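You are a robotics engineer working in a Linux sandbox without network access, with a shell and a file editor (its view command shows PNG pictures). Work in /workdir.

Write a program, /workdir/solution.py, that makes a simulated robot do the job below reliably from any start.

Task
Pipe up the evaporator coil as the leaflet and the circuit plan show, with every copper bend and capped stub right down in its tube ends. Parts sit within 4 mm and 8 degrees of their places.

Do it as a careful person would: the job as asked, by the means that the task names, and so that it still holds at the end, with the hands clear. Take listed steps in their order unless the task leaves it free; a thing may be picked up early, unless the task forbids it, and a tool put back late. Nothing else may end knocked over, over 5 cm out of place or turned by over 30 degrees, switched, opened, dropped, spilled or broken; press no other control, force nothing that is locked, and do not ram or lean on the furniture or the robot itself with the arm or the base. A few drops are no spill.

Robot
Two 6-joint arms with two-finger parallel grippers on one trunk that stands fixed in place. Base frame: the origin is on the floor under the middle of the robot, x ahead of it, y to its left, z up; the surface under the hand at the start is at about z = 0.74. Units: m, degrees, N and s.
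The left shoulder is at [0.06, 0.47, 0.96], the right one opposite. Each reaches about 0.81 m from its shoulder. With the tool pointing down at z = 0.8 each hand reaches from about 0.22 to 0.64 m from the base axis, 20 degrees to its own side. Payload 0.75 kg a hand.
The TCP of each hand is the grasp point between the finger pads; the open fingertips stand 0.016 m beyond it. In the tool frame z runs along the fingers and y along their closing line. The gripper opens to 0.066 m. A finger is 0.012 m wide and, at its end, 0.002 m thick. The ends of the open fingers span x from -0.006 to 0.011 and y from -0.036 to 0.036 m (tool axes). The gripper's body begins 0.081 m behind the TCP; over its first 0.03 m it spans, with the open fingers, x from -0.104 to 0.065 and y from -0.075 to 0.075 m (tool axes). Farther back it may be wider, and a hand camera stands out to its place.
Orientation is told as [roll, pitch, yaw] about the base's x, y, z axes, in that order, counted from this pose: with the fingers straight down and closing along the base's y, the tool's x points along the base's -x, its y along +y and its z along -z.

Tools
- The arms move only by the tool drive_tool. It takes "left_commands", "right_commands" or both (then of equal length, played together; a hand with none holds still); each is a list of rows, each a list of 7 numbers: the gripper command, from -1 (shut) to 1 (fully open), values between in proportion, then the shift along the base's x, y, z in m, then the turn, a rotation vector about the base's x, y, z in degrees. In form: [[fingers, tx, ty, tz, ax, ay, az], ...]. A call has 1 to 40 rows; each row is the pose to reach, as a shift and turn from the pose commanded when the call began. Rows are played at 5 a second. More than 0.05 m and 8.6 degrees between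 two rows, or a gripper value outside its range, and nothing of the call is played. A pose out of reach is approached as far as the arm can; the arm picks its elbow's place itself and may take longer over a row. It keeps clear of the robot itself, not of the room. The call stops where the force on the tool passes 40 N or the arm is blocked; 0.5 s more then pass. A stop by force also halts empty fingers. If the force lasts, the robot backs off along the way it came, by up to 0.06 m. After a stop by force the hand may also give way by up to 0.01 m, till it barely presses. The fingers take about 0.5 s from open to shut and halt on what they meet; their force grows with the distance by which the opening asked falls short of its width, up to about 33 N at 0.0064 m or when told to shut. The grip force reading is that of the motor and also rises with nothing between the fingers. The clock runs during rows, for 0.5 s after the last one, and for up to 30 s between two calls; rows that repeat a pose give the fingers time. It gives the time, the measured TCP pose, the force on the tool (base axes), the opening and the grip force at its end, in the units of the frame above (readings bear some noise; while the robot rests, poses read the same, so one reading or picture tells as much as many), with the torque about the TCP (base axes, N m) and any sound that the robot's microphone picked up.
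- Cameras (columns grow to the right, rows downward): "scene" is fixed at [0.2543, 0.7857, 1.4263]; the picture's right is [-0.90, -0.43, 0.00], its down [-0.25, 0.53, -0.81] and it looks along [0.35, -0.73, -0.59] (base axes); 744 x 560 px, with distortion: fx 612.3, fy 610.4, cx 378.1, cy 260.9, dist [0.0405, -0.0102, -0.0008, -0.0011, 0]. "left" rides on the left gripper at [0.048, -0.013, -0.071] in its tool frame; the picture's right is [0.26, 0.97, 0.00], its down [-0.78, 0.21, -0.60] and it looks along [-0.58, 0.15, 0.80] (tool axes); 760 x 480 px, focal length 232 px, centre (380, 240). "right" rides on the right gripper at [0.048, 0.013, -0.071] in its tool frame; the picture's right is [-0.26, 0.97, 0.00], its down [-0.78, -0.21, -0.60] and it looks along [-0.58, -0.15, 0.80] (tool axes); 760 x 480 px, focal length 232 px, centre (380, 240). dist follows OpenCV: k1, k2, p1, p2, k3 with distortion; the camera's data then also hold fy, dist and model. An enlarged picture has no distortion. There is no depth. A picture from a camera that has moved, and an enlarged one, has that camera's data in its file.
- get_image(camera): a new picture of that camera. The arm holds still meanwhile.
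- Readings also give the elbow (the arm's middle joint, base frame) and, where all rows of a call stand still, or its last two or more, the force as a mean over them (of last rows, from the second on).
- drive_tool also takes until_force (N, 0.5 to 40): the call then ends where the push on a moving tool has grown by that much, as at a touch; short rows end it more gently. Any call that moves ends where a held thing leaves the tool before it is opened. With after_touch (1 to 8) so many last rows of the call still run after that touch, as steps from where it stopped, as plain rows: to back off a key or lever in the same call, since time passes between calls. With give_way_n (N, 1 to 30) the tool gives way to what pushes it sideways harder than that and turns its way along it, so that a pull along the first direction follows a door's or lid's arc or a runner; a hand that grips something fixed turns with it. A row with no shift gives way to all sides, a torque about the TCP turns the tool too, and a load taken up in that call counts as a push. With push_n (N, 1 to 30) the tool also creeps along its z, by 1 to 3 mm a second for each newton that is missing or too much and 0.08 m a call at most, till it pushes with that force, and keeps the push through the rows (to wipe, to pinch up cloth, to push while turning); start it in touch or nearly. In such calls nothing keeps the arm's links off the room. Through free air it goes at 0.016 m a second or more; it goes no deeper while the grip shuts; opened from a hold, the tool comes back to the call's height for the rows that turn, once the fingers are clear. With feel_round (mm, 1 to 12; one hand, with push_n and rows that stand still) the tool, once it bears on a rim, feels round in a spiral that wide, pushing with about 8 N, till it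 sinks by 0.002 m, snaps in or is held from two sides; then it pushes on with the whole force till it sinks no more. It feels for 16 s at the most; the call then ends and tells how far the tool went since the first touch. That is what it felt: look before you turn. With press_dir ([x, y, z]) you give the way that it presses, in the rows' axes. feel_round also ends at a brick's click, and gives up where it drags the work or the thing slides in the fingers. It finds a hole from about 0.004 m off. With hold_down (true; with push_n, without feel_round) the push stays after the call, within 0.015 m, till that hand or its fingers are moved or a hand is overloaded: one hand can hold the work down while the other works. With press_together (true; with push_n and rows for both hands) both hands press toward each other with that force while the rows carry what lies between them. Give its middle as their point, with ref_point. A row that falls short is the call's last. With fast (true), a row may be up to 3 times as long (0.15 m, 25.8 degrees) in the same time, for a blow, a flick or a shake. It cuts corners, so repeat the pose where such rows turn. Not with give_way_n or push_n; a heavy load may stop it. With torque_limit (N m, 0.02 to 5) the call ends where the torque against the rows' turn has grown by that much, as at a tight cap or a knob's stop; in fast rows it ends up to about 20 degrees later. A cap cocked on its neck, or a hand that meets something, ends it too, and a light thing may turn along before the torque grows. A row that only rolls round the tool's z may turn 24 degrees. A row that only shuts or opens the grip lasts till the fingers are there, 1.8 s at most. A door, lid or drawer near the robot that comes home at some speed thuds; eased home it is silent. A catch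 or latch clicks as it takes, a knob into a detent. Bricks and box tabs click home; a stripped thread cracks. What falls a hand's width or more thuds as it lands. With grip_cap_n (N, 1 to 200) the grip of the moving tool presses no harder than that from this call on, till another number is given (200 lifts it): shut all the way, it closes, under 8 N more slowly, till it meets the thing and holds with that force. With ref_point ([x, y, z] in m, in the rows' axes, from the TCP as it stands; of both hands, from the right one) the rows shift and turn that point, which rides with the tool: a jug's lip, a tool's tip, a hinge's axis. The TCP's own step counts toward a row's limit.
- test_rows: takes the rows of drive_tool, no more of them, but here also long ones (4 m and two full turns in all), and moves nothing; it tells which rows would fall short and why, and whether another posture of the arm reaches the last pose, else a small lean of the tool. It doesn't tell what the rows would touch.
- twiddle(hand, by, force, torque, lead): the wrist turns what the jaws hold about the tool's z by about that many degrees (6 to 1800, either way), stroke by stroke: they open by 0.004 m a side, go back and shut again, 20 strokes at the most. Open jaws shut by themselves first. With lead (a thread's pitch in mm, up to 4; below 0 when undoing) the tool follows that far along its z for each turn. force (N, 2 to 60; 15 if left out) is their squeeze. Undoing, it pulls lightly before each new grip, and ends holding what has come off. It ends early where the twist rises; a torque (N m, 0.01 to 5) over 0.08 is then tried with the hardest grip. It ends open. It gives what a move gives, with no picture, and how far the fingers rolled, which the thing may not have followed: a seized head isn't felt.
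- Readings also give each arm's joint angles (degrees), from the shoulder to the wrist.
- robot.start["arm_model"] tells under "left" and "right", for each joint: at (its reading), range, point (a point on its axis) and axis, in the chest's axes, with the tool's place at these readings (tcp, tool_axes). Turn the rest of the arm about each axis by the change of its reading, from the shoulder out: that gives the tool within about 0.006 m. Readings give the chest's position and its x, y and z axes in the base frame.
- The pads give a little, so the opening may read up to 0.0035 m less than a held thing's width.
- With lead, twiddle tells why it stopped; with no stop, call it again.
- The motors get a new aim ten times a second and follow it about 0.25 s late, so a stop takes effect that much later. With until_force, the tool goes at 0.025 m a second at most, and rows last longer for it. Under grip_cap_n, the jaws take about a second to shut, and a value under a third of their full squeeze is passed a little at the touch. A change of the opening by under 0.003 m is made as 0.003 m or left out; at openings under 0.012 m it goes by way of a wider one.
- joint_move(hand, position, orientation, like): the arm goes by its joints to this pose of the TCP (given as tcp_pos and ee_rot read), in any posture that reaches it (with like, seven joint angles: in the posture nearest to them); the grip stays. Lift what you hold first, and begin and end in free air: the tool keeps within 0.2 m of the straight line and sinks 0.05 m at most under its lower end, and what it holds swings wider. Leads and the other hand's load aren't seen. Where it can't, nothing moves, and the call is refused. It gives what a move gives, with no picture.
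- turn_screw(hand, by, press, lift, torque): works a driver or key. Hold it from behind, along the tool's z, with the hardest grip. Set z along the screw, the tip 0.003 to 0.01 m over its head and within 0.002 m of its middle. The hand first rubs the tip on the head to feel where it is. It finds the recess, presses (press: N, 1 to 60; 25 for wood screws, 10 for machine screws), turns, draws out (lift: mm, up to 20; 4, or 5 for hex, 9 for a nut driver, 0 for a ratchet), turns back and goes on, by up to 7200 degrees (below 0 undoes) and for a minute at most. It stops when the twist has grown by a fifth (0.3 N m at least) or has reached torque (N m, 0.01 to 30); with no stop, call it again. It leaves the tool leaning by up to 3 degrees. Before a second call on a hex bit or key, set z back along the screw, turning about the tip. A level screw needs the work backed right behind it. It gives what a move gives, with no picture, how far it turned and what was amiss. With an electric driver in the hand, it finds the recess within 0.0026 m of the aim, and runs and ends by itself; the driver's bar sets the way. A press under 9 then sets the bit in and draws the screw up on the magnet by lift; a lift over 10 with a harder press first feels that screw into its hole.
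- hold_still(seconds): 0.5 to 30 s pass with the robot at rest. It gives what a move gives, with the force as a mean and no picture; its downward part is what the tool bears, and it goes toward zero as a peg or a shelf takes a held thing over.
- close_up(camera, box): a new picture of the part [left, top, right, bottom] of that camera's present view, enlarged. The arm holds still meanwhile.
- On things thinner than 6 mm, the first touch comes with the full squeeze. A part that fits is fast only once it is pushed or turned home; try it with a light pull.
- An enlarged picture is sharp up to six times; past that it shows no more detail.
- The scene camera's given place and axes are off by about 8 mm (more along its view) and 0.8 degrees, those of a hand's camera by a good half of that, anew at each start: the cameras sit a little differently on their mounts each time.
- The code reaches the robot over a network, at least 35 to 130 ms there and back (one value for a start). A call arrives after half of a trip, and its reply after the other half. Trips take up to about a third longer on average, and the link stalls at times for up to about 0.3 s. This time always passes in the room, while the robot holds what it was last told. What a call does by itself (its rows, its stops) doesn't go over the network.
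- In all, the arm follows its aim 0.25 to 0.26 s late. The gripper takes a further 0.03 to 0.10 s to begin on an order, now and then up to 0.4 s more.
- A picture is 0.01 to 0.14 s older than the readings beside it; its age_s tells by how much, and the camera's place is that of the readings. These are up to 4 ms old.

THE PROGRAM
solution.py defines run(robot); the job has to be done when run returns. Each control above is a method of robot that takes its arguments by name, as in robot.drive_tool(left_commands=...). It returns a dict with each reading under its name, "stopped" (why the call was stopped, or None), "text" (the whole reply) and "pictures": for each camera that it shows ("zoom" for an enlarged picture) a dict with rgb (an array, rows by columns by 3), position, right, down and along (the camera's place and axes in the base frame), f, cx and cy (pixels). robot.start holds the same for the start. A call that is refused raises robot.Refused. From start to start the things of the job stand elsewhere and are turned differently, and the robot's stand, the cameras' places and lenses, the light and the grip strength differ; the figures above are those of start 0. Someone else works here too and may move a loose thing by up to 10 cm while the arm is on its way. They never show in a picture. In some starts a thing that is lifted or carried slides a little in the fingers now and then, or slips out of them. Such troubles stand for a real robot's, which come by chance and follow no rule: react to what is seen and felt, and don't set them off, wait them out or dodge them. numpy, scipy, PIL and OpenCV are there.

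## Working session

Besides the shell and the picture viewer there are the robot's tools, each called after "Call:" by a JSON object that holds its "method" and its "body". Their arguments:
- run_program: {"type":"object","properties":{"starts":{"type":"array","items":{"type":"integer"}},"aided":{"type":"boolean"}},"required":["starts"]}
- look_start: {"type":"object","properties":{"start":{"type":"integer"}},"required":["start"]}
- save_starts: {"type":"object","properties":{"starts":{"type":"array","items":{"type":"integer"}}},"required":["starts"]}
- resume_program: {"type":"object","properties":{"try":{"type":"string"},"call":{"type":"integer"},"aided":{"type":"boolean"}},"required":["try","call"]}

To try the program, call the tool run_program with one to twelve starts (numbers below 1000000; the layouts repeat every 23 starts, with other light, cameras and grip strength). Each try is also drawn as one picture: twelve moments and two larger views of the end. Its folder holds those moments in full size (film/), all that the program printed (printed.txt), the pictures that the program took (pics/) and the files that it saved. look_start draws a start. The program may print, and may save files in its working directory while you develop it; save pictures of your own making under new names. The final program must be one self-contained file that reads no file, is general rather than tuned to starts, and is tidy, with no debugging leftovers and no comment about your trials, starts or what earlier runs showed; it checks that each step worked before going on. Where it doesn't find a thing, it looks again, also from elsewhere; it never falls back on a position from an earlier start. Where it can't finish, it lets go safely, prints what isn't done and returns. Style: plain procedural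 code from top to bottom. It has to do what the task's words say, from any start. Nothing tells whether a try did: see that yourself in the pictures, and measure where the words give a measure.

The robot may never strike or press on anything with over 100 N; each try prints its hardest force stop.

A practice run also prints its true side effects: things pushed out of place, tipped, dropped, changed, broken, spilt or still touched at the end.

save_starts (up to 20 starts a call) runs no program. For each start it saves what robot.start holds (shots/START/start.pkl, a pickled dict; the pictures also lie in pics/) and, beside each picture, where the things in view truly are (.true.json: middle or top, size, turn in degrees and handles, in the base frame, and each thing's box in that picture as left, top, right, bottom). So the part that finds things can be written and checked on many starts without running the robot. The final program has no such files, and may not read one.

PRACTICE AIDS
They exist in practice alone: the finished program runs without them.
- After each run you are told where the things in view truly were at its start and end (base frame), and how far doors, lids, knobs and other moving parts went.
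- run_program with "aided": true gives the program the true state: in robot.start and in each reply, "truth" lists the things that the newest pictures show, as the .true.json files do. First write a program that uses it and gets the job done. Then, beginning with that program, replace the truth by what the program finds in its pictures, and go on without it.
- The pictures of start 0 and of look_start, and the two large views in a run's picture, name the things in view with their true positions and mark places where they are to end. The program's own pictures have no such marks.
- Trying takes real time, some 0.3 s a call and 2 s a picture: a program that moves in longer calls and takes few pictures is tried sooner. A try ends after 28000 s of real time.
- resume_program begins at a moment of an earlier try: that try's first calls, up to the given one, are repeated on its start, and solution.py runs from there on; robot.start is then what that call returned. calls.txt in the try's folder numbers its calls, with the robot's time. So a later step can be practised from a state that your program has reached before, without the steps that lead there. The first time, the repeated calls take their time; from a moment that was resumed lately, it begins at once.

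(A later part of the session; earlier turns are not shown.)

```bash
cd /workdir && cat src/65_find.py src/90_run.py dev/debug.py
```

```text
# ---------------------------------------------------------------- finding things

def from_above(view, colour, height):
    """How much each spot of a level plane is like the colour, on a 2.5 mm grid, and the spots."""
    x, y = np.meshgrid(np.arange(0.1, 0.95, 0.0025), np.arange(-0.8, 0.8, 0.0025), indexing="ij")
    spots = np.stack([x, y, np.full_like(x, height)], -1)
    return sample(view["like"][colour], project(view, spots)[0]), spots


def best_place(plan, spots, draw_pattern, yaws):
    """The level pose at which a pattern, drawn for each yaw, correlates best with a plan view."""
    best = (-np.inf, None)
    for yaw in yaws:
        score = cv2.filter2D(plan, -1, draw_pattern(level(np.zeros(3), yaw)), borderType=cv2.BORDER_CONSTANT)
        if score.max() > best[0]:
            best = score.max(), level(spots.reshape(-1, 3)[score.argmax()], yaw)
    return best


def stamp(T, points, weights):
    pattern = np.zeros((201, 201), np.float32)
    np.add.at(pattern, tuple(np.round(apply(T, points)[:, :2] / 0.0025).astype(int).T + 100), weights)
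    return pattern


def spot_coil(view):
    """Sets the coil where its grid of tube ends shows; returns how much of its outline then fits."""
    plan, spots = from_above(view, "copper", MOUTH - 0.006)
    plan = cv2.GaussianBlur(plan, (0, 0), 1.8) - cv2.GaussianBlur(plan, (0, 0), 7)
    plan[(spots[..., 0] > 0.8) | (np.abs(spots[..., 1]) > 0.5)] = 0
    T = best_place(plan, spots, lambda T: stamp(T, GRID.reshape(-1, 3), 1), np.radians(np.arange(-30, 30)))[1]
    coil["T"], given = shift(0.006 * UP) @ T, view["T"]
    result = align_from_afar(view, spread(0.008, 1))
    moved = given @ inv(view["T"]) @ coil["T"]
    placed = level(np.r_[moved[:2, 3], MOUTH], np.arctan2(moved[1, 0], moved[0, 0]))
    coil["T"], view["T"] = placed, placed @ inv(coil["T"]) @ view["T"]
    return result["share"] * min(1, result["count"] / 600)


def find_coil(robot):
    """Finds the coil with the scene camera, swinging the arms aside if they hide it."""
    tries = []
    for swing in (None, -55, 45, 0):
        for hand, side in SIDE.items() if swing is not None else []:
            follow(robot, hand, through([arms[hand]["q"], PARKED + np.radians([swing * side, 0, 0, 0, 0, 0])]))
        view = photo(robot, "scene")
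        tries.append((spot_coil(view), coil["T"], view["T"]))
        if tries[-1][0] > 0.9:
            break
    share, coil["T"], cameras["scene"]["T"] = max(tries, key=lambda one: one[0])
    if share < 0.4:
        raise Setback("the coil can't be found")


def learn_arm(robot, hand):
    """Looks at the coil in several postures, to learn how the arm differs from its readings."""
    sightings, used = arms[hand]["sightings"], []
    for _ in range(12):
        near, far = (0.2, 0.3) if sightings else (0.3, 0.38)
        if new_vantage(robot, hand, apply(coil["T"], [0, 0.07 * SIDE[hand], 0]), near, far, used):
            look(robot, hand)
        if len(sightings) == 6:
            break
    if len(sightings) < 4:
        raise Setback(f"the {hand} camera doesn't make out the coil")


def on_table(points):
    """Whether points lie over the part of the table that is in front of the leaflet."""
    local = apply(inv(coil["T"]), points)
    return (local[..., 0] < 0.21) & (np.abs(local[..., 1]) < 0.72) & (points[..., 0] > 0.12)


def with_bends(block):
    return [block] + [part for part in parts if part.get("block") is block]


def fit_block(views, block, sigma, rough=False):
    return match(views, with_bends(block), block["T"], sigma, rough)


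def spot_block(views, side):
    """The rough pose of a block on that side of the coil (1 for left), or None."""
    plan = 0
    for view in views:
        wood, spots = from_above(view, "wood", TABLE + 0.02)
        plan = np.maximum(plan, wood)
    plan *= on_table(spots) & (side * apply(inv(coil["T"]), spots)[..., 1] > 0) & (
        inside_box(spots, coil["T"], COIL_BOX) > 0)
    x, y = np.meshgrid(np.arange(-0.066, 0.067, 0.002), np.arange(-0.16, 0.161, 0.002))
    points = np.c_[x.ravel(), y.ravel(), 0 * x.ravel()]
    within = (np.abs(points) < BLOCK_BOX[1]).all(1)
    score, T = best_place(plan, spots, lambda T: stamp(T, points, (2 * within - 1) / within.sum()),
                          np.radians(np.arange(0, 180, 3)))
    return shift(-0.02 * UP) @ T if score > 0.3 else None


def fill_block(views, block):
    """Finds out which bend, if any, stands in each pair of the block's holes."""
    def standing(kinds):
        parts[:] = [part for part in parts if part.get("block") is not block]
        parts.extend(dict(kind=kind, T=block["T"] @ slot, block=block, sunk_to=TABLE + 0.021)
                     for kind, slot in zip(kinds, BLOCK_SLOTS) if kind)
        total = 0
        for view in views if any(kinds) else []:
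            found, in_sight = edges(view, with_bends(block)[1:], 0.002)
            total += 2 * (np.abs(found["offset"]) < found["reach"]).sum() - in_sight
        return total

    kinds = ["short"] * len(BLOCK_SLOTS)
    for _ in range(2):
        for k in range(len(kinds)):
            kinds[k] = max((None, "short", "long"), key=lambda kind: standing(kinds[:k] + [kind] + kinds[k + 1:]))
        standing(kinds)
        fit_block(views, block, spread([0.004, 0.004, 0.001], [0.2, 0.2, 1.5]))


def find_block(views, side):
    """Finds the block on that side of the coil, and the bends that stand in it."""
    T = spot_block(views, side)
    if T is not None:
        blocks[:] = [block for block in blocks if block["side"] != side]
        parts[:] = [part for part in parts if not part.get("block") or among(part["block"], blocks)]
        blocks.append(dict(kind="block", T=T, side=side))
        fit_block(views, blocks[-1], spread([0.008, 0.008, 0.001], [0.2, 0.2, 3]), rough=True)
        fill_block(views, blocks[-1])


def missing():
    """The kinds of which fewer parts are known than the plan needs."""
    needed, known = [kind for kind, _ in PLAN], [part["kind"] for part in parts]
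    return [kind for kind in SHAPES if needed.count(kind) > known.count(kind)]


def ray_to(view, pixels, height):
    rays = np.c_[(pixels - view["centre"]) / view["f"], np.ones(len(pixels))] @ view["T"][:3, :3].T
    return view["T"][:3, 3] + rays * ((height - view["T"][2, 3]) / np.minimum(rays[:, 2], -1e-3))[:, None]


def spot_stubs(views, kind):
    """Adds the stubs of this colour that stand on the table and weren't known."""
    for view in views:
        _, _, stats, middles = cv2.connectedComponentsWithStats((view["like"][kind] > 0.5).astype(np.uint8))
        for place in ray_to(view, middles[1:][stats[1:, cv2.CC_STAT_AREA] > 25], TABLE + 0.05):
            if on_table(place) and all(norm(place - middle(part)) > 0.03 for part in parts):
                part = dict(kind=kind, T=shift(place - 0.05 * UP))
                result = match(views, [part], shift(place), spread([0.005, 0.005, 0.001], 0.3), rough=True)
                if result["count"] > 20 and result["share"] > 0.55:
                    parts.append(part)


def evidence(view, colour):
    """1 for pixels of the colour and -1 for the others, but 0 where a known thing or an arm shows."""
    bodies = [(thing, body) for thing in [coil] + parts for body in SHAPES[thing["kind"]] if "radii" in body]
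    known = cv2.dilate(paint(view, bodies), np.ones((3, 3), np.uint8)) > 0
    return cv2.GaussianBlur((2 * view["like"][colour] - 1) * (~known & (view["arms"] > 1)), (0, 0), 1.2)


def spot_fallen(views, kind):
    """Adds a part of this kind that lies anyhow and anywhere, if one shows that wasn't known."""
    maps = [{colour: evidence(view, colour) for colour in ("copper", "red", "blue")} for view in views]
    points, around = beads(kind), obstacles()
    colours = np.where((points[:, 2] > 0.035) & (kind not in SPAN), kind, "copper")

    def support(places, colour):
        return sum(sample(one[colour], project(view, places)[0])
                   * ~behind_coil(view["T"][:3, 3], places.reshape(-1, 3)).reshape(places.shape[:-1])
                   for view, one in zip(views, maps))

    places = np.mgrid[0.15:0.85:0.006, -0.75:0.75:0.006, TABLE + 0.007:MOUTH + 0.06:0.009].reshape(3, -1).T
    places = places[on_table(places) & (support(places, colours[-1]) > 0.45 * max(len(views), 3))]
    if not len(places):
        return
    axes = Rotation.from_quat(rng.normal(size=(20000, 4))).as_matrix()
    axes[::2] = about(2, rng.uniform(0, 2 * np.pi, 10000)) @ about(0, np.pi / 2)
    T = pose(axes, rng.choice(places, 20000)) @ shift(-rng.choice(points[colours == colours[-1]], 20000))
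    for scale in np.geomspace(1, 0.15, 8):
        at = apply(T, points)
        score = sum(support(at[:, colours == colour], colour).sum(1) for colour in set(colours))
        best = T[np.argsort(2 * ramp(distance(at, around), 0.004, 0).sum(1) - score)[:100]]
        steps = rng.normal(size=(50, 100, 6)) * spread(0.003, 12) * scale
        T = np.concatenate([best, *(best @ motion(step, top(kind) / 2) for step in steps)])
    part = dict(kind=kind, T=best[0])
    result = best_match(views, [part], [(best[0], shift(middle(part)), spread(0.003, 6))])
    if result["count"] > 40 and result["share"] > 0.6:
        parts.append(part)


def is_gone(views, part):
    found, in_sight = zip(*(edges(view, [part], 0.004) for view in views))
    return sum(len(one["offset"]) for one in found) < 0.3 * sum(in_sight) - 5


def find_parts(robot):
    """Looks for the parts whose place isn't known: where one was last seen, then all over the table."""
    rounds = [(hand, [np.r_[place[:2], TABLE + 0.06]] * 3, 0.22) for place in last_seen[::-1]
              for hand in sorted(SIDE, key=lambda hand: norm(place - shoulder(hand)))]
    for spots in ([[0, 0.35], [-0.2, 0.25]], [[0, 0.1], [-0.2, 0.05], [-0.1, 0.2]], [[0.1, 0.3], [0, 0.5], [-0.2, 0.4]]):
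        rounds += [(hand, [apply(coil["T"], [x, side * y, -0.1]) for x, y in spots], 0.33) for hand, side in SIDE.items()]
    for hand, spots, near in rounds:
        if not missing():
            break
        park(robot, OTHER[hand])
        arms[hand]["asked"], views, used = WIDE, [], []
        for spot in spots:
            if new_vantage(robot, hand, spot, near, near + 0.1, used if len(spots) > 2 else []):
                views.append(look(robot, hand))
        if len(views) < 2:
            continue
        parts[:] = [part for part in parts if not is_gone(views, part)]
        if set(missing()) & set(SPAN):
            find_block(views, SIDE[hand])
        for kind in set(missing()) - set(SPAN):
            spot_stubs(views, kind)
        for kind in missing() if len(spots) > 2 else []:
            spot_fallen(views, kind)
    last_seen.clear()


# ---------------------------------------------------------------- the whole job

def install(robot, kind, ends, slack):
    """Gets a part into these tube ends, lets go of it and checks that it is right down."""
    part = bring(robot, kind, ends)
    if depth_in(part, ends) > 0:
        watch(robot, OTHER[holder()], part, part["T"])
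    else:
        lead_in(robot, part, ends)
    push_home(robot, part, ends)
    let_go(robot, holder(), width(kind) + GAP)
    part["sunk_to"] = MOUTH + 0.001
    measure(robot, part, upright(part, ends))
    if not is_down(part, ends, slack):
        raise Setback("the part isn't right down yet")
    part["ends"] = ends


def pipe_up(robot):
    """Works through the plan in its order, trying each step again after a setback."""
    setbacks = 0
    while to_do():
        try:
            if setbacks:
                back_out(robot)
            install(robot, *to_do()[0], slack=1.25 if setbacks < 3 else 1.8)
            setbacks = 0
        except (Setback, robot.Refused) as trouble:
            setbacks += 1
            if setbacks > 9:
                raise
            print(f"Trying again: {trouble}.")


def run(robot):
    set_up(robot)
    try:
        find_coil(robot)
        for hand in SIDE:
            park(robot, OTHER[hand])
            learn_arm(robot, hand)
        find_parts(robot)
        pipe_up(robot)
        for hand in SIDE:
            park(robot, hand)
    except (Setback, robot.Refused) as trouble:
        print(f"Giving up: {trouble}.")
    for kind, ends in to_do():
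        print(f"Not done: the {kind} part in the tube ends {ends}.")
# ---- development only
import pickle as _pickle, time as _time
np.set_printoptions(precision=2,suppress=True,linewidth=200)
_t0=_time.time();_st=dict(n=0,calls=0,truth=None,time=0)
_logf=open('log.txt','w')
def log(*a):
    print('[%d c%d t%.0f r%.0f]'%(_st['n'],_st['calls'],_st['time'],_time.time()-_t0),*a,file=_logf,flush=True)
MM=np.r_[[1e3]*3,[57.3]*3]
def state(): return dict(coil=coil,blocks=blocks,parts=parts,arms=arms,last_seen=last_seen,gains={c:(v['gain'],v['T']) for c,v in cameras.items()})
def snap(name,views,**extra):
    _pickle.dump(dict(state(),views=[{k:x for k,x in v.items() if k not in('image','like','arms')} for v in views],**extra),open('s%04d_%s.pkl'%(_st['calls'],name),'wb'))
class _Robot:
    def __init__(s,r): s.r=r;s.start=r.start;s.Refused=r.Refused
    def __getattr__(s,name):
        def call(**kw):
            r=getattr(s.r,name)(**kw);_st['calls']+=1;_st['time']=r.get('time',_st['time']);_st['last']=r if 'left_opening' in r else _st.get('last')
            if r.get('truth'): _st['truth']=r['truth']
            if name in('get_image','close_up'): _st['pic']=r['pictures']['zoom' if name=='close_up' else kw['camera']]
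            if r.get('stopped') or name not in('drive_tool','get_image','close_up'): log(name,'STOP' if r.get('stopped') else '',r['text'][:400].replace('\n',' | '))
            elif name=='drive_tool' and any(w in r['text'] for w in('sound','short','thud','click')): log('TEXT',' | '.join(l for l in r['text'].split('\n') if not l.startswith(('left_','right_','chest')))[:600])
            return r
        return call
_photo=photo
def photo(robot,camera,at=None,size=0.2):
    v=_photo(robot,camera,at,size);p=_st['pic'];v['camera']=camera;v['file']='p%04d_%s.jpg'%(_st['calls'],camera);v['pic']={k:x for k,x in p.items() if k!='rgb'}
    v['poses']={h:tool(h) for h in SIDE};cv2.imwrite(v['file'],p['rgb'][...,::-1],[cv2.IMWRITE_JPEG_QUALITY,93,cv2.IMWRITE_JPEG_SAMPLING_FACTOR,cv2.IMWRITE_JPEG_SAMPLING_FACTOR_444]);return v
_match=match
def match(views,group,frame,sigma,rough=False,move_camera=False):
    item=views[0] if move_camera else group[0];T=item['T']
    r=_match(views,group,frame,sigma,rough,move_camera)
    d=difference(inv(frame)@item['T']@inv(T)@frame,np.eye(4))
    log('    match',views[0].get('camera') if move_camera else group[0]['kind'],len(views),'rough' if rough else '',r['count'],'%.2f'%r['share'],(d*MM).round(1),'sd',np.sqrt(np.diag(r['cover'])[:6])*MM)
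    return r
_best_match=best_match
def best_match(views,group,guesses):
    before=[x['T'] for x in group+views];r=_best_match(views,group,guesses);_st['fit']=r
    snap(group[0]['kind'],views,group=group,guesses=guesses,before=before,truth=_st['truth']);return r
def _wrap(name,say):
    f=globals()[name]
    def g(*a,**kw):
        t=_time.process_time()
        try: r=f(*a,**kw)
        except Setback as e: log('SETBACK in',name,e);raise
        log(*say(r,*a,**kw),'cpu %.1f'%(_time.process_time()-t));return r
    globals()[name]=g
def _F(hand): return 'F',_st['last'][hand+'_wrist_force'],'open',arms[hand]['opening']
def _true(part):
    L=[t for t in _st['truth'] or [] if ('bend' in t['name'] or 'stub' in t['name']) and 'block' not in t['name']]
    if not L: return ()
    t=min(L,key=lambda t:norm(np.array(t['centre'])-middle(part)));return 'TRUE d',((np.array(t['centre'])-middle(part))*1e3).round(),'tilt',t['tilt'],'foot',t['foot_top_z'][0]
def _ends(): return to_do()[0][1] if to_do() else PLAN[-1][1]
def _g(g): return () if g is None else ((g[:3,3]*1e3).round(),g[:3,2],g[:3,1])
_wrap('travel',lambda r,robot,hand,goals:('  travel',hand,(r[:3,3]*1e3).round(),'q',np.degrees(arms[hand]['q']).round(),'err',(difference(tool(hand),r)*MM).round(1)))
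_wrap('move',lambda r,robot,hand,goal,*a,**k:('  move',hand,'err',(difference(tool(hand),goal)*MM).round(1),*_F(hand)))
_wrap('press',lambda r,robot,hand,goal,force:('  press',hand,round(force),'err',(difference(tool(hand),goal)*MM).round(1),*_F(hand)))
_wrap('set_fingers',lambda r,robot,hand,o:('  fingers',hand,o,*_F(hand),_st['last'][hand+'_grip_force']))
_wrap('look',lambda r,robot,hand,*a,**k:('  look',hand,r['doubt'],len(arms[hand]['sightings']),'fix',(difference(tool(hand),inv(arms[hand]['fix'])@tool(hand))*MM).round(1)))
_wrap('measure',lambda r,robot,part,home=None:(' MEAS',_st['fit']['count'],'%.2f'%_st['fit']['share'],'off %.1f z %.1f tilt %.1f'%(off_centre(part,_ends())*1e3,(part['T'][2,3]-MOUTH+DEPTH)*1e3,tilt(part)*57.3),'grip',(inv(part['grip'])[:3,3]*1e3).round(1),*_true(part)))
_wrap('sight',lambda r,robot,hand,part:(' SIGHT',_st['fit']['count'],'%.2f'%_st['fit']['share'],(part['T'][:3,3]*1e3).round(1),'tilt %.1f'%(tilt(part)*57.3),*_true(part)))
_wrap('plan_pick',lambda r,part,ends:('PICK',part['kind'],(part['T'][:3,3]*1e3).round(),ends,'%.1f'%r[0],r[1],*_g(r[2])))
_wrap('plan_handover',lambda r,giver,*a:('HANDOVER',giver,'%.1f'%r[0],*_g(r[1]),'->',*_g(r[2]),'at',*_g(r[3])[:1]))
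_wrap('watch',lambda r,robot,hand,part,T:(' watch',hand,(apply(inv(T),camera_pose(hand)[:3,3])*1e3).round()))
_wrap('find_parts',lambda r,robot:('FOUND',len(parts),'missing',missing(),[(p['kind'],(p['T'][:3,3]*1e3).round().tolist(),round(tilt(p)*57.3)) for p in parts if not p.get('ends')]))
_wrap('spot_fallen',lambda r,views,kind:(snap('fallen',views,kind=kind,truth=_st['truth']) or 'fallen',kind,missing()))
_wrap('find_block',lambda r,views,side:(snap('findblock',views,side=side,truth=_st['truth']) or 'block',side,missing()))
def _done(r,robot,kind,ends,slack):
    _st['n']+=1;p=[p for p in parts if p.get('ends')==ends][0];return 'DONE',_st['n'],kind,'z %.1f tilt %.1f'%((DEPTH-depth_in(p,ends))*1e3,tilt(p)*57.3),*_true(p)
_wrap('install',_done)
_follow=follow;_play=play;_moves=[]
def play(robot,hand,commands,**kw):
    a=arms[hand];d=dict(hand=hand,q0=a['q'],c0=backward(hand,a['command']),c=backward(hand,commands),way=a['way'],held=a['holds'] is not None,kind=_st.pop('mode','play'))
    _play(robot,hand,commands,**kw);_moves.append(dict(d,q1=a['q'],F=_st['last'][hand+'_wrist_force'],call=_st['calls']))
def follow(robot,hand,path,touching=False,**kw):
    _st['mode']='touch' if touching else 'free';_follow(robot,hand,path,touching,**kw);_moves[-1]['goal']=path[-1]
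_run=run
def run(robot):
    try: _run(_Robot(robot));log('end')
    except Exception:
        import traceback;log(traceback.format_exc());print('CRASH',traceback.format_exc()[-400:])
    _pickle.dump(_moves,open('moves.pkl','wb'))
```

```bash
cd /workdir && cat src/70_pick.py
```

```text
# ---------------------------------------------------------------- choosing grasps

GAP = 0.012                 # how much wider than a part the fingers open
RISE = 0.038                # how far a part is lifted straight up
BACK = 0.04                 # from how far the fingers come straight at a part
HANDOVER_COST = 8
grasp_sets = {}


def width(kind):
    return 2 * TUBE if kind in SPAN else 0.021


def directions(count):
    z, angle = np.linspace(-1, 1, count), np.arange(count) * np.pi * (3 - 5 ** 0.5)
    return np.c_[np.sqrt(1 - z * z) * np.cos(angle), np.sqrt(1 - z * z) * np.sin(angle), z]


def holds(kind):
    """Where a part can be held: the place, the tube's direction and width, and how far that is off the top."""
    if kind in SPAN:
        shape = SHAPES[kind][0]
        return [(shape["centres"][k], shape["axes"][k], 2 * TUBE, abs(k - 11) / 6)
                for k in (2, 4, 6, 7, 9, 11, 13, 15, 16, 18, 20)]
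    return [(z * UP, UP, across, off) for z, across, off in ((0.05, 0.021, 0), (0.04, 0.021, 0.7), (0.016, 2 * TUBE, 1.5))]


def grasps(kind):
    """Tool poses in a part's frame that hold it, how poor each is for pushing, and how much of the top it covers."""
    if kind not in grasp_sets:
        found = []
        for place, tangent, across, off in holds(kind):
            balls = hand_balls("left", across + 0.004)
            for side, shallow in ((1, 0), (-1, 0), (1, 1), (-1, 1)):
                z = directions(300 if shallow else 900)
                z = z[np.abs(z @ tangent) < (0.8 if kind in SPAN else 0.998)]
                y = side * unit(np.cross(z, tangent))
                axes = np.stack([np.cross(y, z), y, z], -1)
                poses = pose(axes, place - axes @ [0.003, 0, 0.0115 if shallow else 0.002])
                askew = np.arccos(np.abs(y[:, 1])) * (kind in SPAN)
                poor = off ** 2 + 2 * askew ** 2 + 0.5 * (z @ tangent) ** 2 + 5 * shallow
                gaps = cKDTree(beads(kind)).query(apply(poses, balls[:, :3]), distance_upper_bound=0.06)[0]
                free = (gaps - TUBE - balls[:, 3]).min(1) > 0.001
                found.append((poses[free], poor[free], np.full(free.sum(), (1.5 - off) ** 2)))
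        grasp_sets[kind] = [np.concatenate(column) for column in zip(*found)]
    return grasp_sets[kind]


def pose_costs(hand, part, poses):
    """How hard it is to come to tool poses that hold the part, and to lift it; infinite where it can't be."""
    costs = np.full(len(poses), np.inf)
    effort = np.max([strain(hand, T) for T in (poses, raised(poses, RISE), backed(poses, BACK))], 0)
    some = np.isfinite(effort) & (poses[:, 2, 2] < 0.1)
    if some.any():
        room = np.min([clearance(hand, backed(poses[some], by), obstacles(part), width(part["kind"]) + GAP)
                       for by in (0, 0.012)], 0)
        lean = np.arccos(np.clip(-poses[some, 2, 2], -1, 1))
        costs[some] = np.where(room > 0, effort[some] + 0.5 * lean ** 2 + 4 * ramp(room, 0.008, 0) ** 2, np.inf)
    return costs


def place_costs(hand, part, T, poses):
    """The cost of putting the part at T, for each of its like poses and each of these grasps."""
    places = raised(alike(part["kind"], T), -0.003)
    return pose_costs(hand, part, (places[:, None] @ poses).reshape(-1, 4, 4)).reshape(len(places), -1)


def relay_spot(part):
    """A free spot on the table that both hands reach."""
    spots = np.mgrid[0.26:0.44:0.01, -0.1:0.1:0.01, TABLE + 0.05:1].reshape(3, -1).T
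    balls, boxes = obstacles(part)
    room = distance(spots, (balls, [(T, box) for T, box in boxes if box is not TABLE_BOX]))
    return shift(spots[np.argmax(3 * np.minimum(room, 0.09) - norm(spots[:, :2] - [0.32, 0]))] - 0.05 * UP)


def onward_costs(hand, part, ends, poses):
    """For each grasp, the cost of seating the part or, if it is a stub, of standing it ready for the other hand."""
    costs = place_costs(hand, part, seat(ends), poses).min(0)
    if part["kind"] not in SPAN and costs.min() > HANDOVER_COST:
        costs = np.minimum(costs, HANDOVER_COST + place_costs(hand, part, relay_spot(part), poses).min(0))
    return costs


def meeting_poses(hand):
    """Easy tool poses in the free air between the arms."""
    T = pose(Rotation.from_quat(rng.normal(size=(12000, 4))).as_matrix(),
             rng.uniform([0.3, -0.1, 0.88], [0.42, 0.1, 1.02], (12000, 3)))
    return T[(strain(hand, T) < 0.5) & (T[:, 2, 2] < 0.2) & (SIDE[hand] * T[:, 1, 2] < 0)]


def plan_handover(giver, part, ends, held, held_costs):
    """The cost, the giver's grasp (one of held), the taker's grasp and the part's pose of the best handover."""
    taker, (poses, poor, covers) = OTHER[giver], grasps(part["kind"])
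    costs = np.minimum(poor + onward_costs(taker, part, ends, poses), 2 * HANDOVER_COST + 0.3 * poor + 3 * covers)
    a, b = (rng.choice(len(c), 6000, p=(1 + c - c.min()) ** -3 / ((1 + c - c.min()) ** -3).sum()) for c in (held_costs, costs))
    a, b = np.unique([a, b], axis=1)
    own, balls = (hand_balls(hand, width(part["kind"]) + GAP / 2) for hand in (giver, taker))
    between = inv(held[a]) @ poses[b]
    room = (distance(apply(between, balls[:, :3]), (trees(own[:, :3], own[:, 3]), [])) - balls[:, 3]
            - 0.1 * np.maximum(-balls[:, 2], 0)).min(1)
    pair_costs = np.where(room > 0.004, held_costs[a] + costs[b] + 6 * ramp(room, 0.018, 0.002) ** 2, np.inf)
    best, places = (np.inf, None, None, None), meeting_poses(giver)
    for k in np.argsort(pair_costs)[:150]:
        if pair_costs[k] >= best[0]:
            break
        taking = places @ between[k]
        total = pair_costs[k] + sum(strain(hand, T) + strain(hand, backed(T, BACK)) + 0.1 * norm(joints(hand, T)[:, 3::2]) ** 2
                                    for hand, T in ((giver, places), (taker, taking)))
        for n in np.argsort(total)[:3]:
            if (total[n] < best[0] and clearance(taker, taking[n], obstacles(part, (giver, places[n])), width(part["kind"]) + GAP) > 0.002
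                    and min(clearance(hand, T, obstacles(part)) for hand, T in ((giver, places[n]), (taker, taking[n]))) > 0.05):
                best = total[n], held[a[k]], poses[b[k]], places[n] @ inv(held[a[k]])
    return best


def plan_pick(part, ends):
    """The cost, the hand and the grasp with which the part is best picked for these tube ends."""
    (poses, poor, _), options, reached = grasps(part["kind"]), [(np.inf, None, None)], []
    for hand in SIDE:
        costs = pose_costs(hand, part, part["T"] @ poses)
        some = np.isfinite(costs)
        if some.any():
            direct = costs[some] + poor[some] + onward_costs(hand, part, ends, poses[some])
            options.append((direct.min(), hand, poses[some][direct.argmin()]))
            reached.append((hand, poses[some], costs[some] + 0.3 * poor[some]))
    for hand, held, costs in reached:
        if HANDOVER_COST + costs.min() < min(option[0] for option in options):
            cost, grasp, _, _ = plan_handover(hand, part, ends, held, costs)
            options.append((HANDOVER_COST + cost, hand, grasp))
    return min(options, key=lambda option: option[0])


def candidates(kind, ends):
    """The loose parts of a kind, the best for these tube ends first.

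    The parts and the open places are paired from left to right; of a block's bends the nearest goes first.
    """
    loose = sorted((part for part in parts if part["kind"] == kind and not part.get("ends")),
                   key=lambda part: -part["T"][1, 3])
    further_left = sum(seat(other)[1, 3] > seat(ends)[1, 3] for wanted, other in to_do() if wanted == kind)
    paired = loose[min(further_left, len(loose) - 1):][:1]
    return sorted(loose, key=lambda part: (depth_in(part, ends) <= 0, part["T"][2, 3] < MOUTH - 0.03, bool(part.get("block")),
                                           part.get("block", part) is not paired[0].get("block", paired[0]), part["T"][0, 3]))


def to_do():
    return [(kind, ends) for kind, ends in PLAN if all(part.get("ends") != ends for part in parts)]


# ---------------------------------------------------------------- handling the parts

def sight(robot, hand, part):
    """Sees where the part is that the hand reaches for."""
    if holder():
        return measure(robot, part)
    views = [look(robot, hand)]
    if part.get("block"):
        block = part["block"]
        best_match(views, with_bends(block), [(block["T"], block["T"], spread(0.004, [0.6, 0.6, 1]))])
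    upright = tilt(part) < 0.05 and part["T"][2, 3] < TABLE + 0.004
    sigma = spread(0.001, 1.5) if part.get("block") else spread([0.004, 0.004, 0.002], 0.5 if upright else 3)
    result = best_match(views, [part], [(part["T"], shift(middle(part)), sigma)])
    if result["count"] < 10 or result["share"] < 0.45:
        lose(part)
        raise Setback("a part isn't where it was")


def way_out(hand, T):
    """The clearest direction in which the open fingers leave the pose T."""
    angles = np.radians(np.arange(-75, 76, 15))
    ways = -about(1, angles)[:, :, 2] @ T[:3, :3].T
    path = shift(np.linspace(0.005, BACK, 8)[:, None, None] * ways) @ T
    room = clearance(hand, path.reshape(-1, 4, 4), surroundings(hand), arms[hand]["asked"]).reshape(8, -1)
    return ways[np.argmin((ramp(room, 0.008, -0.008) ** 2).sum(0) + 0.2 * angles ** 2
                          + 0.1 * np.minimum(strain(hand, path[-1]), 100))]


def take_hold(robot, hand, part, grasp):
    """Brings the open fingers round the part, watching it on the way, and shuts them."""
    arm = arms[hand]
    arm["asked"] = width(part["kind"]) + GAP
    way = way_out(hand, part["T"] @ grasp)
    travel(robot, hand, [shift(BACK * way) @ part["T"] @ grasp])
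    for away in (0.022, 0):
        sight(robot, hand, part)
        move(robot, hand, shift(away * way) @ part["T"] @ grasp, 0.005)
    sight(robot, hand, part)
    settle(robot, hand, part["T"] @ grasp, [0.002, 0.0015, 0.002])
    if norm(difference(tool(hand), part["T"] @ grasp)[:3]) > 0.006:
        raise Setback("the fingers don't get round the part")
    set_fingers(robot, hand, SHUT)
    if not 0.006 < arm["opening"] < width(part["kind"]) + 0.003:
        if not holder():
            lose(part)
        raise Setback("the fingers missed the part")
    arms[OTHER[hand]]["holds"], arm["holds"] = None, part
    part.pop("block", None)
    part.update(grip=inv(tool(hand)) @ part["T"], sunk_to=0)


def let_go(robot, hand, opening):
    arms[hand]["holds"] = None
    set_fingers(robot, hand, opening)
    move(robot, hand, shift(BACK * way_out(hand, tool(hand))) @ tool(hand), 0.005)


def fetch(robot, kind, ends):
    """Takes hold of a part for these tube ends, and lifts it unless it is in them."""
    if last_seen or not candidates(kind, ends):
        find_parts(robot)
    for part in candidates(kind, ends):
        cost, hand, grasp = plan_pick(part, ends)
        if np.isfinite(cost):
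            park(robot, OTHER[hand])
            take_hold(robot, hand, part, grasp)
            if depth_in(part, ends) <= 0:
                move(robot, hand, raised(tool(hand), RISE), 0.003)
            return
    raise Setback(f"no {kind} part can be taken")


def hand_over(robot, part, ends):
    giver = holder()
    cost, held, grasp, place = plan_handover(giver, part, ends, inv(part["grip"])[None], np.zeros(1))
    if not np.isfinite(cost):
        raise Setback("the other hand can't take the part over")
    park(robot, OTHER[giver])
    travel(robot, giver, [place @ held])
    take_hold(robot, OTHER[giver], part, grasp)
    let_go(robot, giver, width(part["kind"]) + GAP)


def reachable(part, T):
    """Of the held part's poses like T, the one that its holder reaches best, or None."""
    costs = place_costs(holder(), part, T, inv(part["grip"])[None])[:, 0]
    return alike(part["kind"], T)[costs.argmin()] if np.isfinite(costs.min()) else None


def hover(robot, part, T):
    """Carries the held part over the pose T, and sees how it sits in the fingers."""
    hand = holder()
    park(robot, OTHER[hand])
    travel(robot, hand, [raised(T, RISE) @ inv(part["grip"])])
    watch(robot, OTHER[hand], part, raised(T, DEPTH / 2))
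    measure(robot, part)


def stand_up(robot, part, T):
    """Stands the held stub on the table."""
    hand = holder()
    hover(robot, part, T)
    move(robot, hand, raised(T, 0.008) @ inv(part["grip"]), 0.004)
    measure(robot, part)
    move(robot, hand, T @ inv(part["grip"]), 0.002, touching=True)
    press(robot, hand, T @ inv(part["grip"]), 4)
    part["T"] = shift(np.r_[part["T"][:2, 3], TABLE])
    let_go(robot, hand, WIDE)


def bring(robot, kind, ends):
    """Gets a part into a hand that can seat it in these tube ends, and returns it."""
    for _ in range(5):
        if not holder():
            fetch(robot, kind, ends)
        part = arms[holder()]["holds"]
        if depth_in(part, ends) > 0 or reachable(part, seat(ends)) is not None:
            return part
        spot = None if kind in SPAN else reachable(part, relay_spot(part))
        if spot is None:
            hand_over(robot, part, ends)
        else:
            stand_up(robot, part, spot)
    raise Setback("no grasp gets the part to its place")


def lead_in(robot, part, ends):
    """Carries the held part over its tube ends and lowers its feet into them."""
    hand, home = holder(), reachable(part, seat(ends))
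    hover(robot, part, home)
    if reachable(part, seat(ends)) is None:
        raise Setback("the part has slid too far in the fingers")
    for _ in range(4):
        for height in (0.013, 0.005):
            move(robot, hand, raised(home, DEPTH + height) @ inv(part["grip"]), 0.004)
        measure(robot, part)
        if off_centre(part, ends) < 0.0015:
            break
    for height in (0.001, -0.003):
        move(robot, hand, raised(home, DEPTH + height) @ inv(part["grip"]), 0.002, touching=True)
    press(robot, hand, raised(home, DEPTH / 2) @ inv(part["grip"]), 3)
    measure(robot, part, raised(home, DEPTH / 2))
    if depth_in(part, ends) <= 0:
        raise Setback("the part missed its tube ends")


def upright(part, ends):
    """The pose right down in these tube ends that is nearest to the part's pose."""
    homes = alike(part["kind"], seat(ends))
    home = homes[norm(difference(homes, part["T"])[:, 3:]).argmin()]
    return home if part["kind"] in SPAN else home @ level(np.zeros(3), difference(part["T"], home)[5])


def is_down(part, ends, slack=1):
    return depth_in(part, ends) > DEPTH - 0.0015 * slack and tilt(part) < np.radians(3.5) * slack


def push_home(robot, part, ends):
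    """Pushes the held part down, a little harder each time, till it is seen to be right down and upright."""
    hand = holder()
    for hardest in (19, 22, 25):
        goal = upright(part, ends) @ inv(part["grip"])
        for force in np.linspace(5, hardest, 4):
            press(robot, hand, goal, force)
            if tool(hand)[2, 3] < goal[2, 3] - 0.0025:
                break
        press(robot, hand, tool(hand), 0)
        measure(robot, part, upright(part, ends))
        if depth_in(part, ends) <= 0:
            raise Setback("the part came out of its tube ends")
        if is_down(part, ends):
            return


def back_out(robot):
    """Gets both hands away from whatever they are close to, an empty hand first."""
    for hand in sorted(SIDE, key=lambda hand: hand == holder()):
        arm = arms[hand]
        if clearance(hand, tool(hand), surroundings(hand), load=arm["holds"]) > 0.012:
            continue
        if hand == holder():
            move(robot, hand, raised(tool(hand), 0.025), 0.004)
        else:
            let_go(robot, hand, max(arm["asked"], width("red") + GAP / 2))
```

```bash
cd /workdir && cat dev/mock.py dev/off.py dev/show.py dev/lg.sh dev/ed.py dev/build.py; ls runs; du -sh runs
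```

```text
"""usage: mock.py layout [seed]  - runs solution.py against a kinematic stand-in"""
import sys,os,pickle,json,runpy,time,importlib.util
import numpy as np,cv2
from scipy.spatial.transform import Rotation
spec=importlib.util.spec_from_file_location('W','/workdir/dev/core.py');W=importlib.util.module_from_spec(spec);spec.loader.exec_module(W)
st=int(sys.argv[1]);seed=int(sys.argv[2]) if len(sys.argv)>2 else 0;rng=np.random.default_rng(seed*100+st)
S=pickle.load(open(f'/workdir/shots/{st}/start.pkl','rb'))
COILS={0:(.565,-.028,-.4),1:(.595,-.075,-.5),2:(.572,.06,-2.5),3:(.522,-.042,-5),4:(.552,.054,-2.5),5:(.554,.106,7.5),6:(.612,-.058,1),7:(.595,-.061,2.5),8:(.581,-.101,-4.5),9:(.554,-.088,-8),10:(.551,-.135,-7),11:(.547,-.054,-10.5)}
c=COILS[st];W.coil['T']=W.level([c[0],c[1],W.MOUTH],np.radians(c[2]))
tr={}
for cam in('scene','left','right'):
    for t in json.load(open(f'/workdir/shots/{st}/pics/000_{cam}.true.json'))['things']: tr[tuple(t['centre'])]=t
for side in(1,-1):
    b=sorted([t for t in tr.values() if ('return bend' in t['name'] or 'crossover' in t['name']) and t['centre'][1]*side>0],key=lambda t:-t['centre'][0])[0]
    B=dict(kind='block',T=W.level([*b['centre'][:2],.74],np.radians(b['yaw']))@W.shift([0,-.125,0]));W.blocks.append(B)
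    for k,kind in enumerate(['short']*5 if side>0 else ['short']*3+['long']*2): W.parts.append(dict(kind=kind,T=B['T']@W.BLOCK_SLOTS[k+1]))
    kind='red' if side>0 else 'blue';L=[t['centre'][:2] for t in tr.values() if kind in t['name'] and 'stub' in t['name']]
    for p in (L+[[.3,.3*side],[.25,.4*side]])[:2]: W.parts.append(dict(kind=kind,T=W.shift([*p,.74])))
if seed:
    M=W.motion(np.r_[rng.uniform(-.025,.025,2),0,0,0,rng.uniform(-.06,.06)],np.array([.55,0,0]))
    for t in W.things(): t['T']=M@t['T']
class Refused(Exception): pass
COL=dict(copper=(170,85,40),red=(200,35,30),blue=(40,80,190),wood=(215,165,100),yellow=(235,190,45),brass=(150,120,50))
class Robot:
    Refused=Refused
    def __init__(s):
        s.start=S;W.set_up(s);s.t=0;s.minclear=1;s.pics=0
        for h,a in W.arms.items(): a['errors']=rng.normal(size=24)*W.ERROR_SIGMA*.6*(np.arange(24)>=6)
        s.scene=W.motion(rng.normal(size=6)*W.spread(.005,.4),W.cameras['scene']['T'][:3,3])@W.cameras['scene']['T']
    def reply(s,**k):
        r=dict(time=s.t,stopped=None,text='',pictures={},**k)
        for h,a in W.arms.items():
            T=W.motion(rng.normal(size=6)*W.spread(.00015,.05),W.forward(h,a['q'])[0][:3,3])@W.forward(h,a['q'])[0]
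            r.update({h+'_tcp_pos':T[:3,3].round(4),h+'_ee_rot':Rotation.from_matrix(T[:3,:3]@W.TOOL_DOWN).as_euler('xyz',degrees=True),h+'_opening':a['opening'],h+'_wrist_force':[0,0,0],h+'_grip_force':30.})
        return r
    def drive_tool(s,left_commands=None,right_commands=None,**kw):
        lost=None
        for h,rows in(('left',left_commands),('right',right_commands)):
            if rows is None: continue
            rows=np.array(rows);a=W.arms[h];C=a['command'];d=np.diff(np.r_[np.zeros((1,7)),rows],axis=0);o=W.arms[W.OTHER[h]]
            if len(rows)>40 or W.norm(d[:,1:4]).max()>.05 or W.norm(d[:,4:]).max()>8.6 or np.abs(rows[:,0]).max()>1: raise Refused(str(d))
            for row in rows:
                a['command']=W.motion(np.r_[row[1:4],np.radians(row[4:])],C[:3,3])@C;qc=W.backward(h,a['command'])
                a['q']=np.clip(a['q'],qc+W.lag(h,qc,1),qc+W.lag(h,qc,-1));s.t+=.2
                want=.033*(row[0]+1);T=W.tool(h)
                if a['holds'] is not None and want>W.width(a['holds']['kind']):
                    p=a['holds'];a['holds']=None
                    if o['holds'] is p: p['grip']=W.inv(W.tool(W.OTHER[h]))@p['T']
                    else:
                        F=W.apply(W.inv(W.coil['T'])@p['T'],W.feet(p['kind']));G=W.GRID.reshape(-1,3);near=G[W.norm(F[:,None]-G).argmin(1)]
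                        print('released',p['kind'],((F-near)*1e3).round(1).tolist())
                        if W.norm((F-near)[:,:2]).max()<.002: p['T']=W.seat([divmod(k,8) for k in W.norm(F[:,None]-G).argmin(1)])
                if a['holds'] is None and want<.005:
                    for p in W.parts:
                        X=W.apply(W.inv(T)@p['T'],W.beads(p['kind']))
                        if W.norm((X-[.003,0,.006])*[1,1,.7]).min()<.0095: a['holds']=p;p['grip']=W.inv(T)@p['T'];p['grips']=dict(p.get('grips',{}),**{h:p['grip']})
                a['opening']=want if a['holds'] is None else W.width(a['holds']['kind'])-.002
                p=a['holds']
                if p is not None and o['holds'] is not p:
                    old=p['T'];p['T']=T@p['grip']
                    if max(old[2,3],p['T'][2,3])<W.MOUTH-.002 and W.inside_box(old[:3,3],W.coil['T'],W.COIL_BOX)<.02 and old[2,3]>.85:
                        p['T']=old.copy();p['T'][2,3]=max((T@p['grip'])[2,3],W.MOUTH-W.DEPTH);a['q']=W.joints(h,p['T']@W.inv(p['grip']));T=W.tool(h)
                    if DROP and p['T'][2,3]>.9 and rng.random()<DROP:
                        a['holds']=None;a['opening']=0;lost='the held thing left the tool';x=rng.uniform([.27,-.3],[.42,.3])
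                        p['T']=W.level([*x,.74+W.TUBE],rng.uniform(0,7))@W.pose(W.about(0,np.pi/2-(0 if p['kind'] in W.SPAN else .115)),np.zeros(3));print('DROP',p['kind'],x)
                a['asked']=a['opening']
                cl=W.clearance(h,T,W.obstacles(min(W.parts,key=lambda p:W.norm(W.apply(p['T'],W.beads(p['kind']))-T[:3,3]).min()),(W.OTHER[h],W.tool(W.OTHER[h]))),a['opening'])
                if cl<-.001: print('COLLISION',h,round(cl,4),T[:3,3].round(3),'t',round(s.t))
                if lost: break
        s.t+=.6;return dict(s.reply(),stopped=lost)
    def hold_still(s,seconds): s.t+=seconds;return s.reply()
    def render(s,cam,f,cx,cy):
        T=s.scene if cam=='scene' else W.tool(cam)@W.mount(cam);H,Wd=S['pictures'][cam]['rgb'].shape[:2];k=2;s.pics+=1
        v=dict(T=T,f=f*k,centre=np.array([cx,cy])*k-.5,arms=np.zeros((H*k,Wd*k),np.uint8))
        im=np.empty((H*k,Wd*k,3),np.uint8);im[:]=(125,142,160)
        def draw(ts):
            B=[(t,b) for t in ts for b in W.SHAPES[t['kind']]];lab=W.paint(v,B)
            im[lab>0]=np.array([(0,0,0)]+[COL[b['colour']] for _,b in B],np.uint8)[lab[lab>0]]
        low=[t for t in W.blocks+W.parts if t['T'][2,3]<.83];draw(low)
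        g=np.linspace(0,1,9);X=np.stack(np.meshgrid(g,g,[0,1]),-1).reshape(-1,3)*np.subtract(W.COIL_BOX[1],W.COIL_BOX[0])+W.COIL_BOX[0]
        u,z=W.project(v,W.apply(W.coil['T'],X))
        if (z>.02).any(): cv2.fillConvexPoly(im,cv2.convexHull(u[z>.02].astype(np.int32)),(85,97,105))
        draw([t for t in low if not W.behind_coil(T[:3,3],t['T'][None,:3,3]+[0,0,.02])[0] and t['kind']!='block'])
        draw([W.coil]+[t for t in W.parts if t['T'][2,3]>=.83])
        for h in W.SIDE:
            C,r=W.arm_balls(h,W.tool(h),W.arms[h]['opening']);u,z=W.project(v,C)
            for a,b,d in zip(u,r,z):
                if d>.035 and np.abs(a).max()<1e4 and(h!=cam or b<.0105): cv2.circle(im,(int(a[0]),int(a[1])),int(b*f*k/d),(38,36,35),-1)
        im=cv2.resize(im,(Wd,H),interpolation=cv2.INTER_AREA)/W.cameras[cam]['gain']
        return dict(rgb=(im+rng.normal(0,1.5,im.shape)).clip(0,255).astype(np.uint8),f=f,cx=cx,cy=cy)
    def get_image(s,camera):
        p=S['pictures'][camera];return dict(pictures={camera:s.render(camera,p['f'],p['cx'],p['cy'])})
    def close_up(s,camera,box):
        p=S['pictures'][camera];k=p['rgb'].shape[1]/(box[2]-box[0]);return dict(pictures=dict(zoom=s.render(camera,p['f']*k,(p['cx']-box[0])*k,(p['cy']-box[1])*k)))
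DROP=float(os.environ.get('DROP',0))
d=f'/tmp/mock{st}';os.system(f'rm -rf {d};mkdir -p {d}');os.chdir(d);R=Robot();t=time.time()
runpy.run_path('/workdir/solution.py')['run'](R)
ok=sum(any(p['kind']==k and W.norm(p['T'][:3,3]-W.seat(e)[:3,3])<.002 for p in W.parts) for k,e in W.PLAN)
print('MOCK',st,seed,'seated',ok,'sim',round(R.t),'pics',R.pics,'real',round(time.time()-t))
"""offline helpers: load(run, name) restores a snapshot's state and views"""
import sys,pickle,glob,json,os
sys.path.insert(0,'/workdir/dev')
import core
from core import *
np.set_printoptions(precision=2,suppress=True,linewidth=200)
MM=np.r_[[1e3]*3,[57.3]*3]
def load(run,name):
    run=run if run[0]=='/' else glob.glob(f'/workdir/runs/{run}')[0];s=pickle.load(open(sorted(glob.glob(f'{run}/s{name}*.pkl'))[-1],'rb'))
    coil.update(s['coil']);blocks[:]=s['blocks'];parts[:]=s['parts'];arms.clear();arms.update(s['arms'])
    for c,(g,T) in s['gains'].items(): cameras[c]=dict(gain=g,T=T)
    views=[]
    for v in s['views']:
        p=dict(v['pic'],rgb=cv2.imread(f"{run}/{v['file']}")[...,::-1]);w=dict(view_of(p,cameras[v['camera']]['gain'],v['T']),**v)
        w['arms']=arm_depths(dict(w,T=v['poses'][v['camera']]@mount(v['camera']) if v['camera'] in arms else v['T']),w['image'].shape[:2],v['poses']);views.append(w)
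    return views,s
def overlay(view,group=None,k=1.5,reach=.001):
    im=cv2.resize(view['image'].clip(0,255).astype(np.uint8),None,fx=k,fy=k,interpolation=cv2.INTER_CUBIC)
    group=group or things()
    for u in contour(view,group)['pixels']: cv2.circle(im,tuple(np.round((u+.5)*k-.5).astype(int)),1,(255,0,255),-1)
    f,_=edges(view,group,reach)
    for u in f['pixels']+f['normal']*f['offset'][:,None]: cv2.circle(im,tuple(np.round((u+.5)*k-.5).astype(int)),1,(0,255,0),-1)
    return im
def crop(view,group,im,k=1.5,pad=30):
    u=(np.vstack([project(view,apply(t['T'],beads(t['kind'])))[0] for t in group])+.5)*k
    a=np.maximum(u.min(0)-pad*k-20,0).astype(int);b=(u.max(0)+pad*k+20).astype(int);return im[a[1]:b[1],a[0]:b[0]]
def save(ims,cols=3,f='/tmp/m.jpg'):
    H=max(i.shape[0] for i in ims);W=max(i.shape[1] for i in ims)
    ims=[np.pad(i,((0,H-i.shape[0]),(0,W-i.shape[1]),(0,0))) for i in ims];ims+=[0*ims[0]]*(-len(ims)%cols)
    cv2.imwrite(f,np.vstack([np.hstack(ims[i:i+cols]) for i in range(0,len(ims),cols)])[...,::-1])
"""show.py cols RUN:CALL ... : overlays of the fitted part in the views of those snapshots"""
import sys;sys.path.insert(0,'/workdir/dev')
from off import *
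def tile(v,group,S=400):
    u=np.vstack([project(v,apply(t['T'],beads(t['kind'])))[0] for t in group if t['kind']!='block']);d=project(v,middle(group[-1]))[1]
    c=(u.min(0)+u.max(0))/2;h=(u.max(0)-u.min(0)).max()/2+.02*v['f']/d;k=S/2/h
    im=cv2.warpAffine(v['image'].clip(0,255).astype(np.uint8),np.array([[k,0,S/2-k*c[0]],[0,k,S/2-k*c[1]]]),(S,S),flags=cv2.INTER_CUBIC)
    P=lambda u:tuple(np.round((u-c)*k+S/2).astype(int))
    for u in contour(v,group)['pixels']: cv2.circle(im,P(u),2,(255,0,255),-1)
    f,_=edges(v,group,.001)
    for u in f['pixels']+f['normal']*f['offset'][:,None]: cv2.circle(im,P(u),1,(0,255,0),-1)
    return im
if __name__=='__main__':
    ims=[]
    for a in sys.argv[2:]:
        r,c=a.split(':');views,s=load(r,'%04d'%int(c))
        for v in views: im=tile(v,s['group']);cv2.putText(im,a+' '+v['camera'],(3,14),0,.5,(255,255,0),1);ims.append(im)
    save(ims,int(sys.argv[1]))
#!/bin/bash
# lg.sh run pattern [width] [from to]
for d in /workdir/runs/$1; do echo "== $(basename $d)"; grep -E "$2" $d/log.txt | awk -v a=${4:-0} -v b=${5:-99999} '{c=substr($2,2)+0; if(c>=a&&c<=b)print}' | sed -E 's/^\[[0-9]+ //; s/ t[0-9]+ r[0-9]+\]//; s/ +/ /g; s/\[ /[/g; s/ \]/]/g; s/ cpu [0-9.]+//; s/\. / /g; s/\.\]/]/g; s/,//g' | cut -c1-${3:-150}; done
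def sub(f,a,b):
    f='/workdir/'+f;s=open(f).read();assert s.count(a)==1,(f,a,s.count(a));open(f,'w').write(s.replace(a,b))
def between(f,a,b,new):
    """replaces from the start of a up to (not including) b; b=None: to the end"""
    f='/workdir/'+f;s=open(f).read();assert s.count(a)==1,(f,a,s.count(a));i=s.index(a);j=len(s) if b is None else s.index(b,i+1);open(f,'w').write(s[:i]+new+s[j:])
import sys,glob
src=''.join(open(f).read() for f in sorted(glob.glob('/workdir/src/[0-9]*.py')))
mode=sys.argv[1] if len(sys.argv)>1 else 'dev'
open('/workdir/dev/core.py','w').write(src+('\ndef run(robot): pass\n' if 'def run(' not in src else ''))
for f in sys.argv[2:]: src+='\n'+open(f).read()
if mode=='dev': src+='\n'+open('/workdir/dev/debug.py').read()
open('/workdir/solution.py','w').write(src.rstrip()+'\n')
001_start0
003_start0
004_start0
004_start1
005_start1
006_start0
007_start2
007_start3
007_start4
007_start5
008_start0
008_start2
008_start3
008_start5
009_start0
009_start2
009_start5
010_start0
010_start3
011_start0
011_start2
011_start9
012_start0
012_start1
012_start5
012_start9
829M	runs
```

View /workdir/start0/pics/000_scene.png

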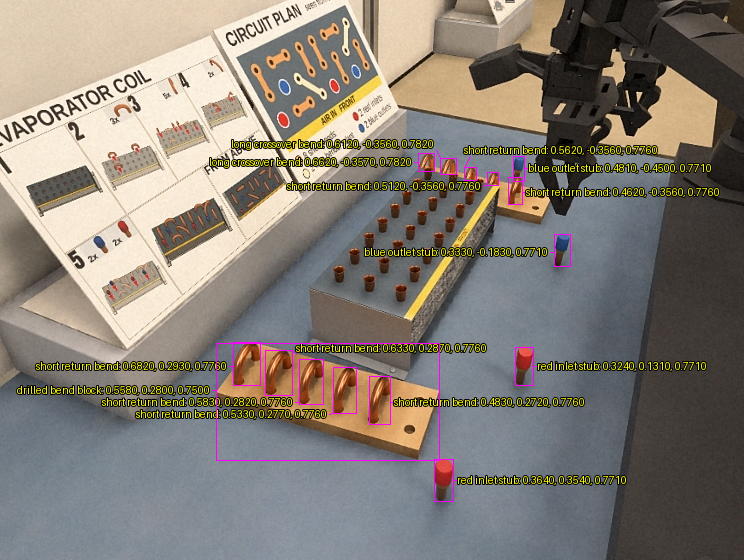

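```bash
cd /workdir && ls shots && python3 - <<'E'
import cv2,numpy as np
ims=[cv2.resize(cv2.imread(f'shots/{k}/pics/000_scene.png')[:330,:520],None,fx=.9,fy=.9) for k in (1,2,3,4,5,6,7,8,9,10,11,0)]
cv2.imwrite('/tmp/m.jpg',np.vstack([np.hstack(ims[i:i+4]) for i in range(0,12,4)]))
E
```

```text
0
1
10
11
2
3
4
5
6
7
8
9
```

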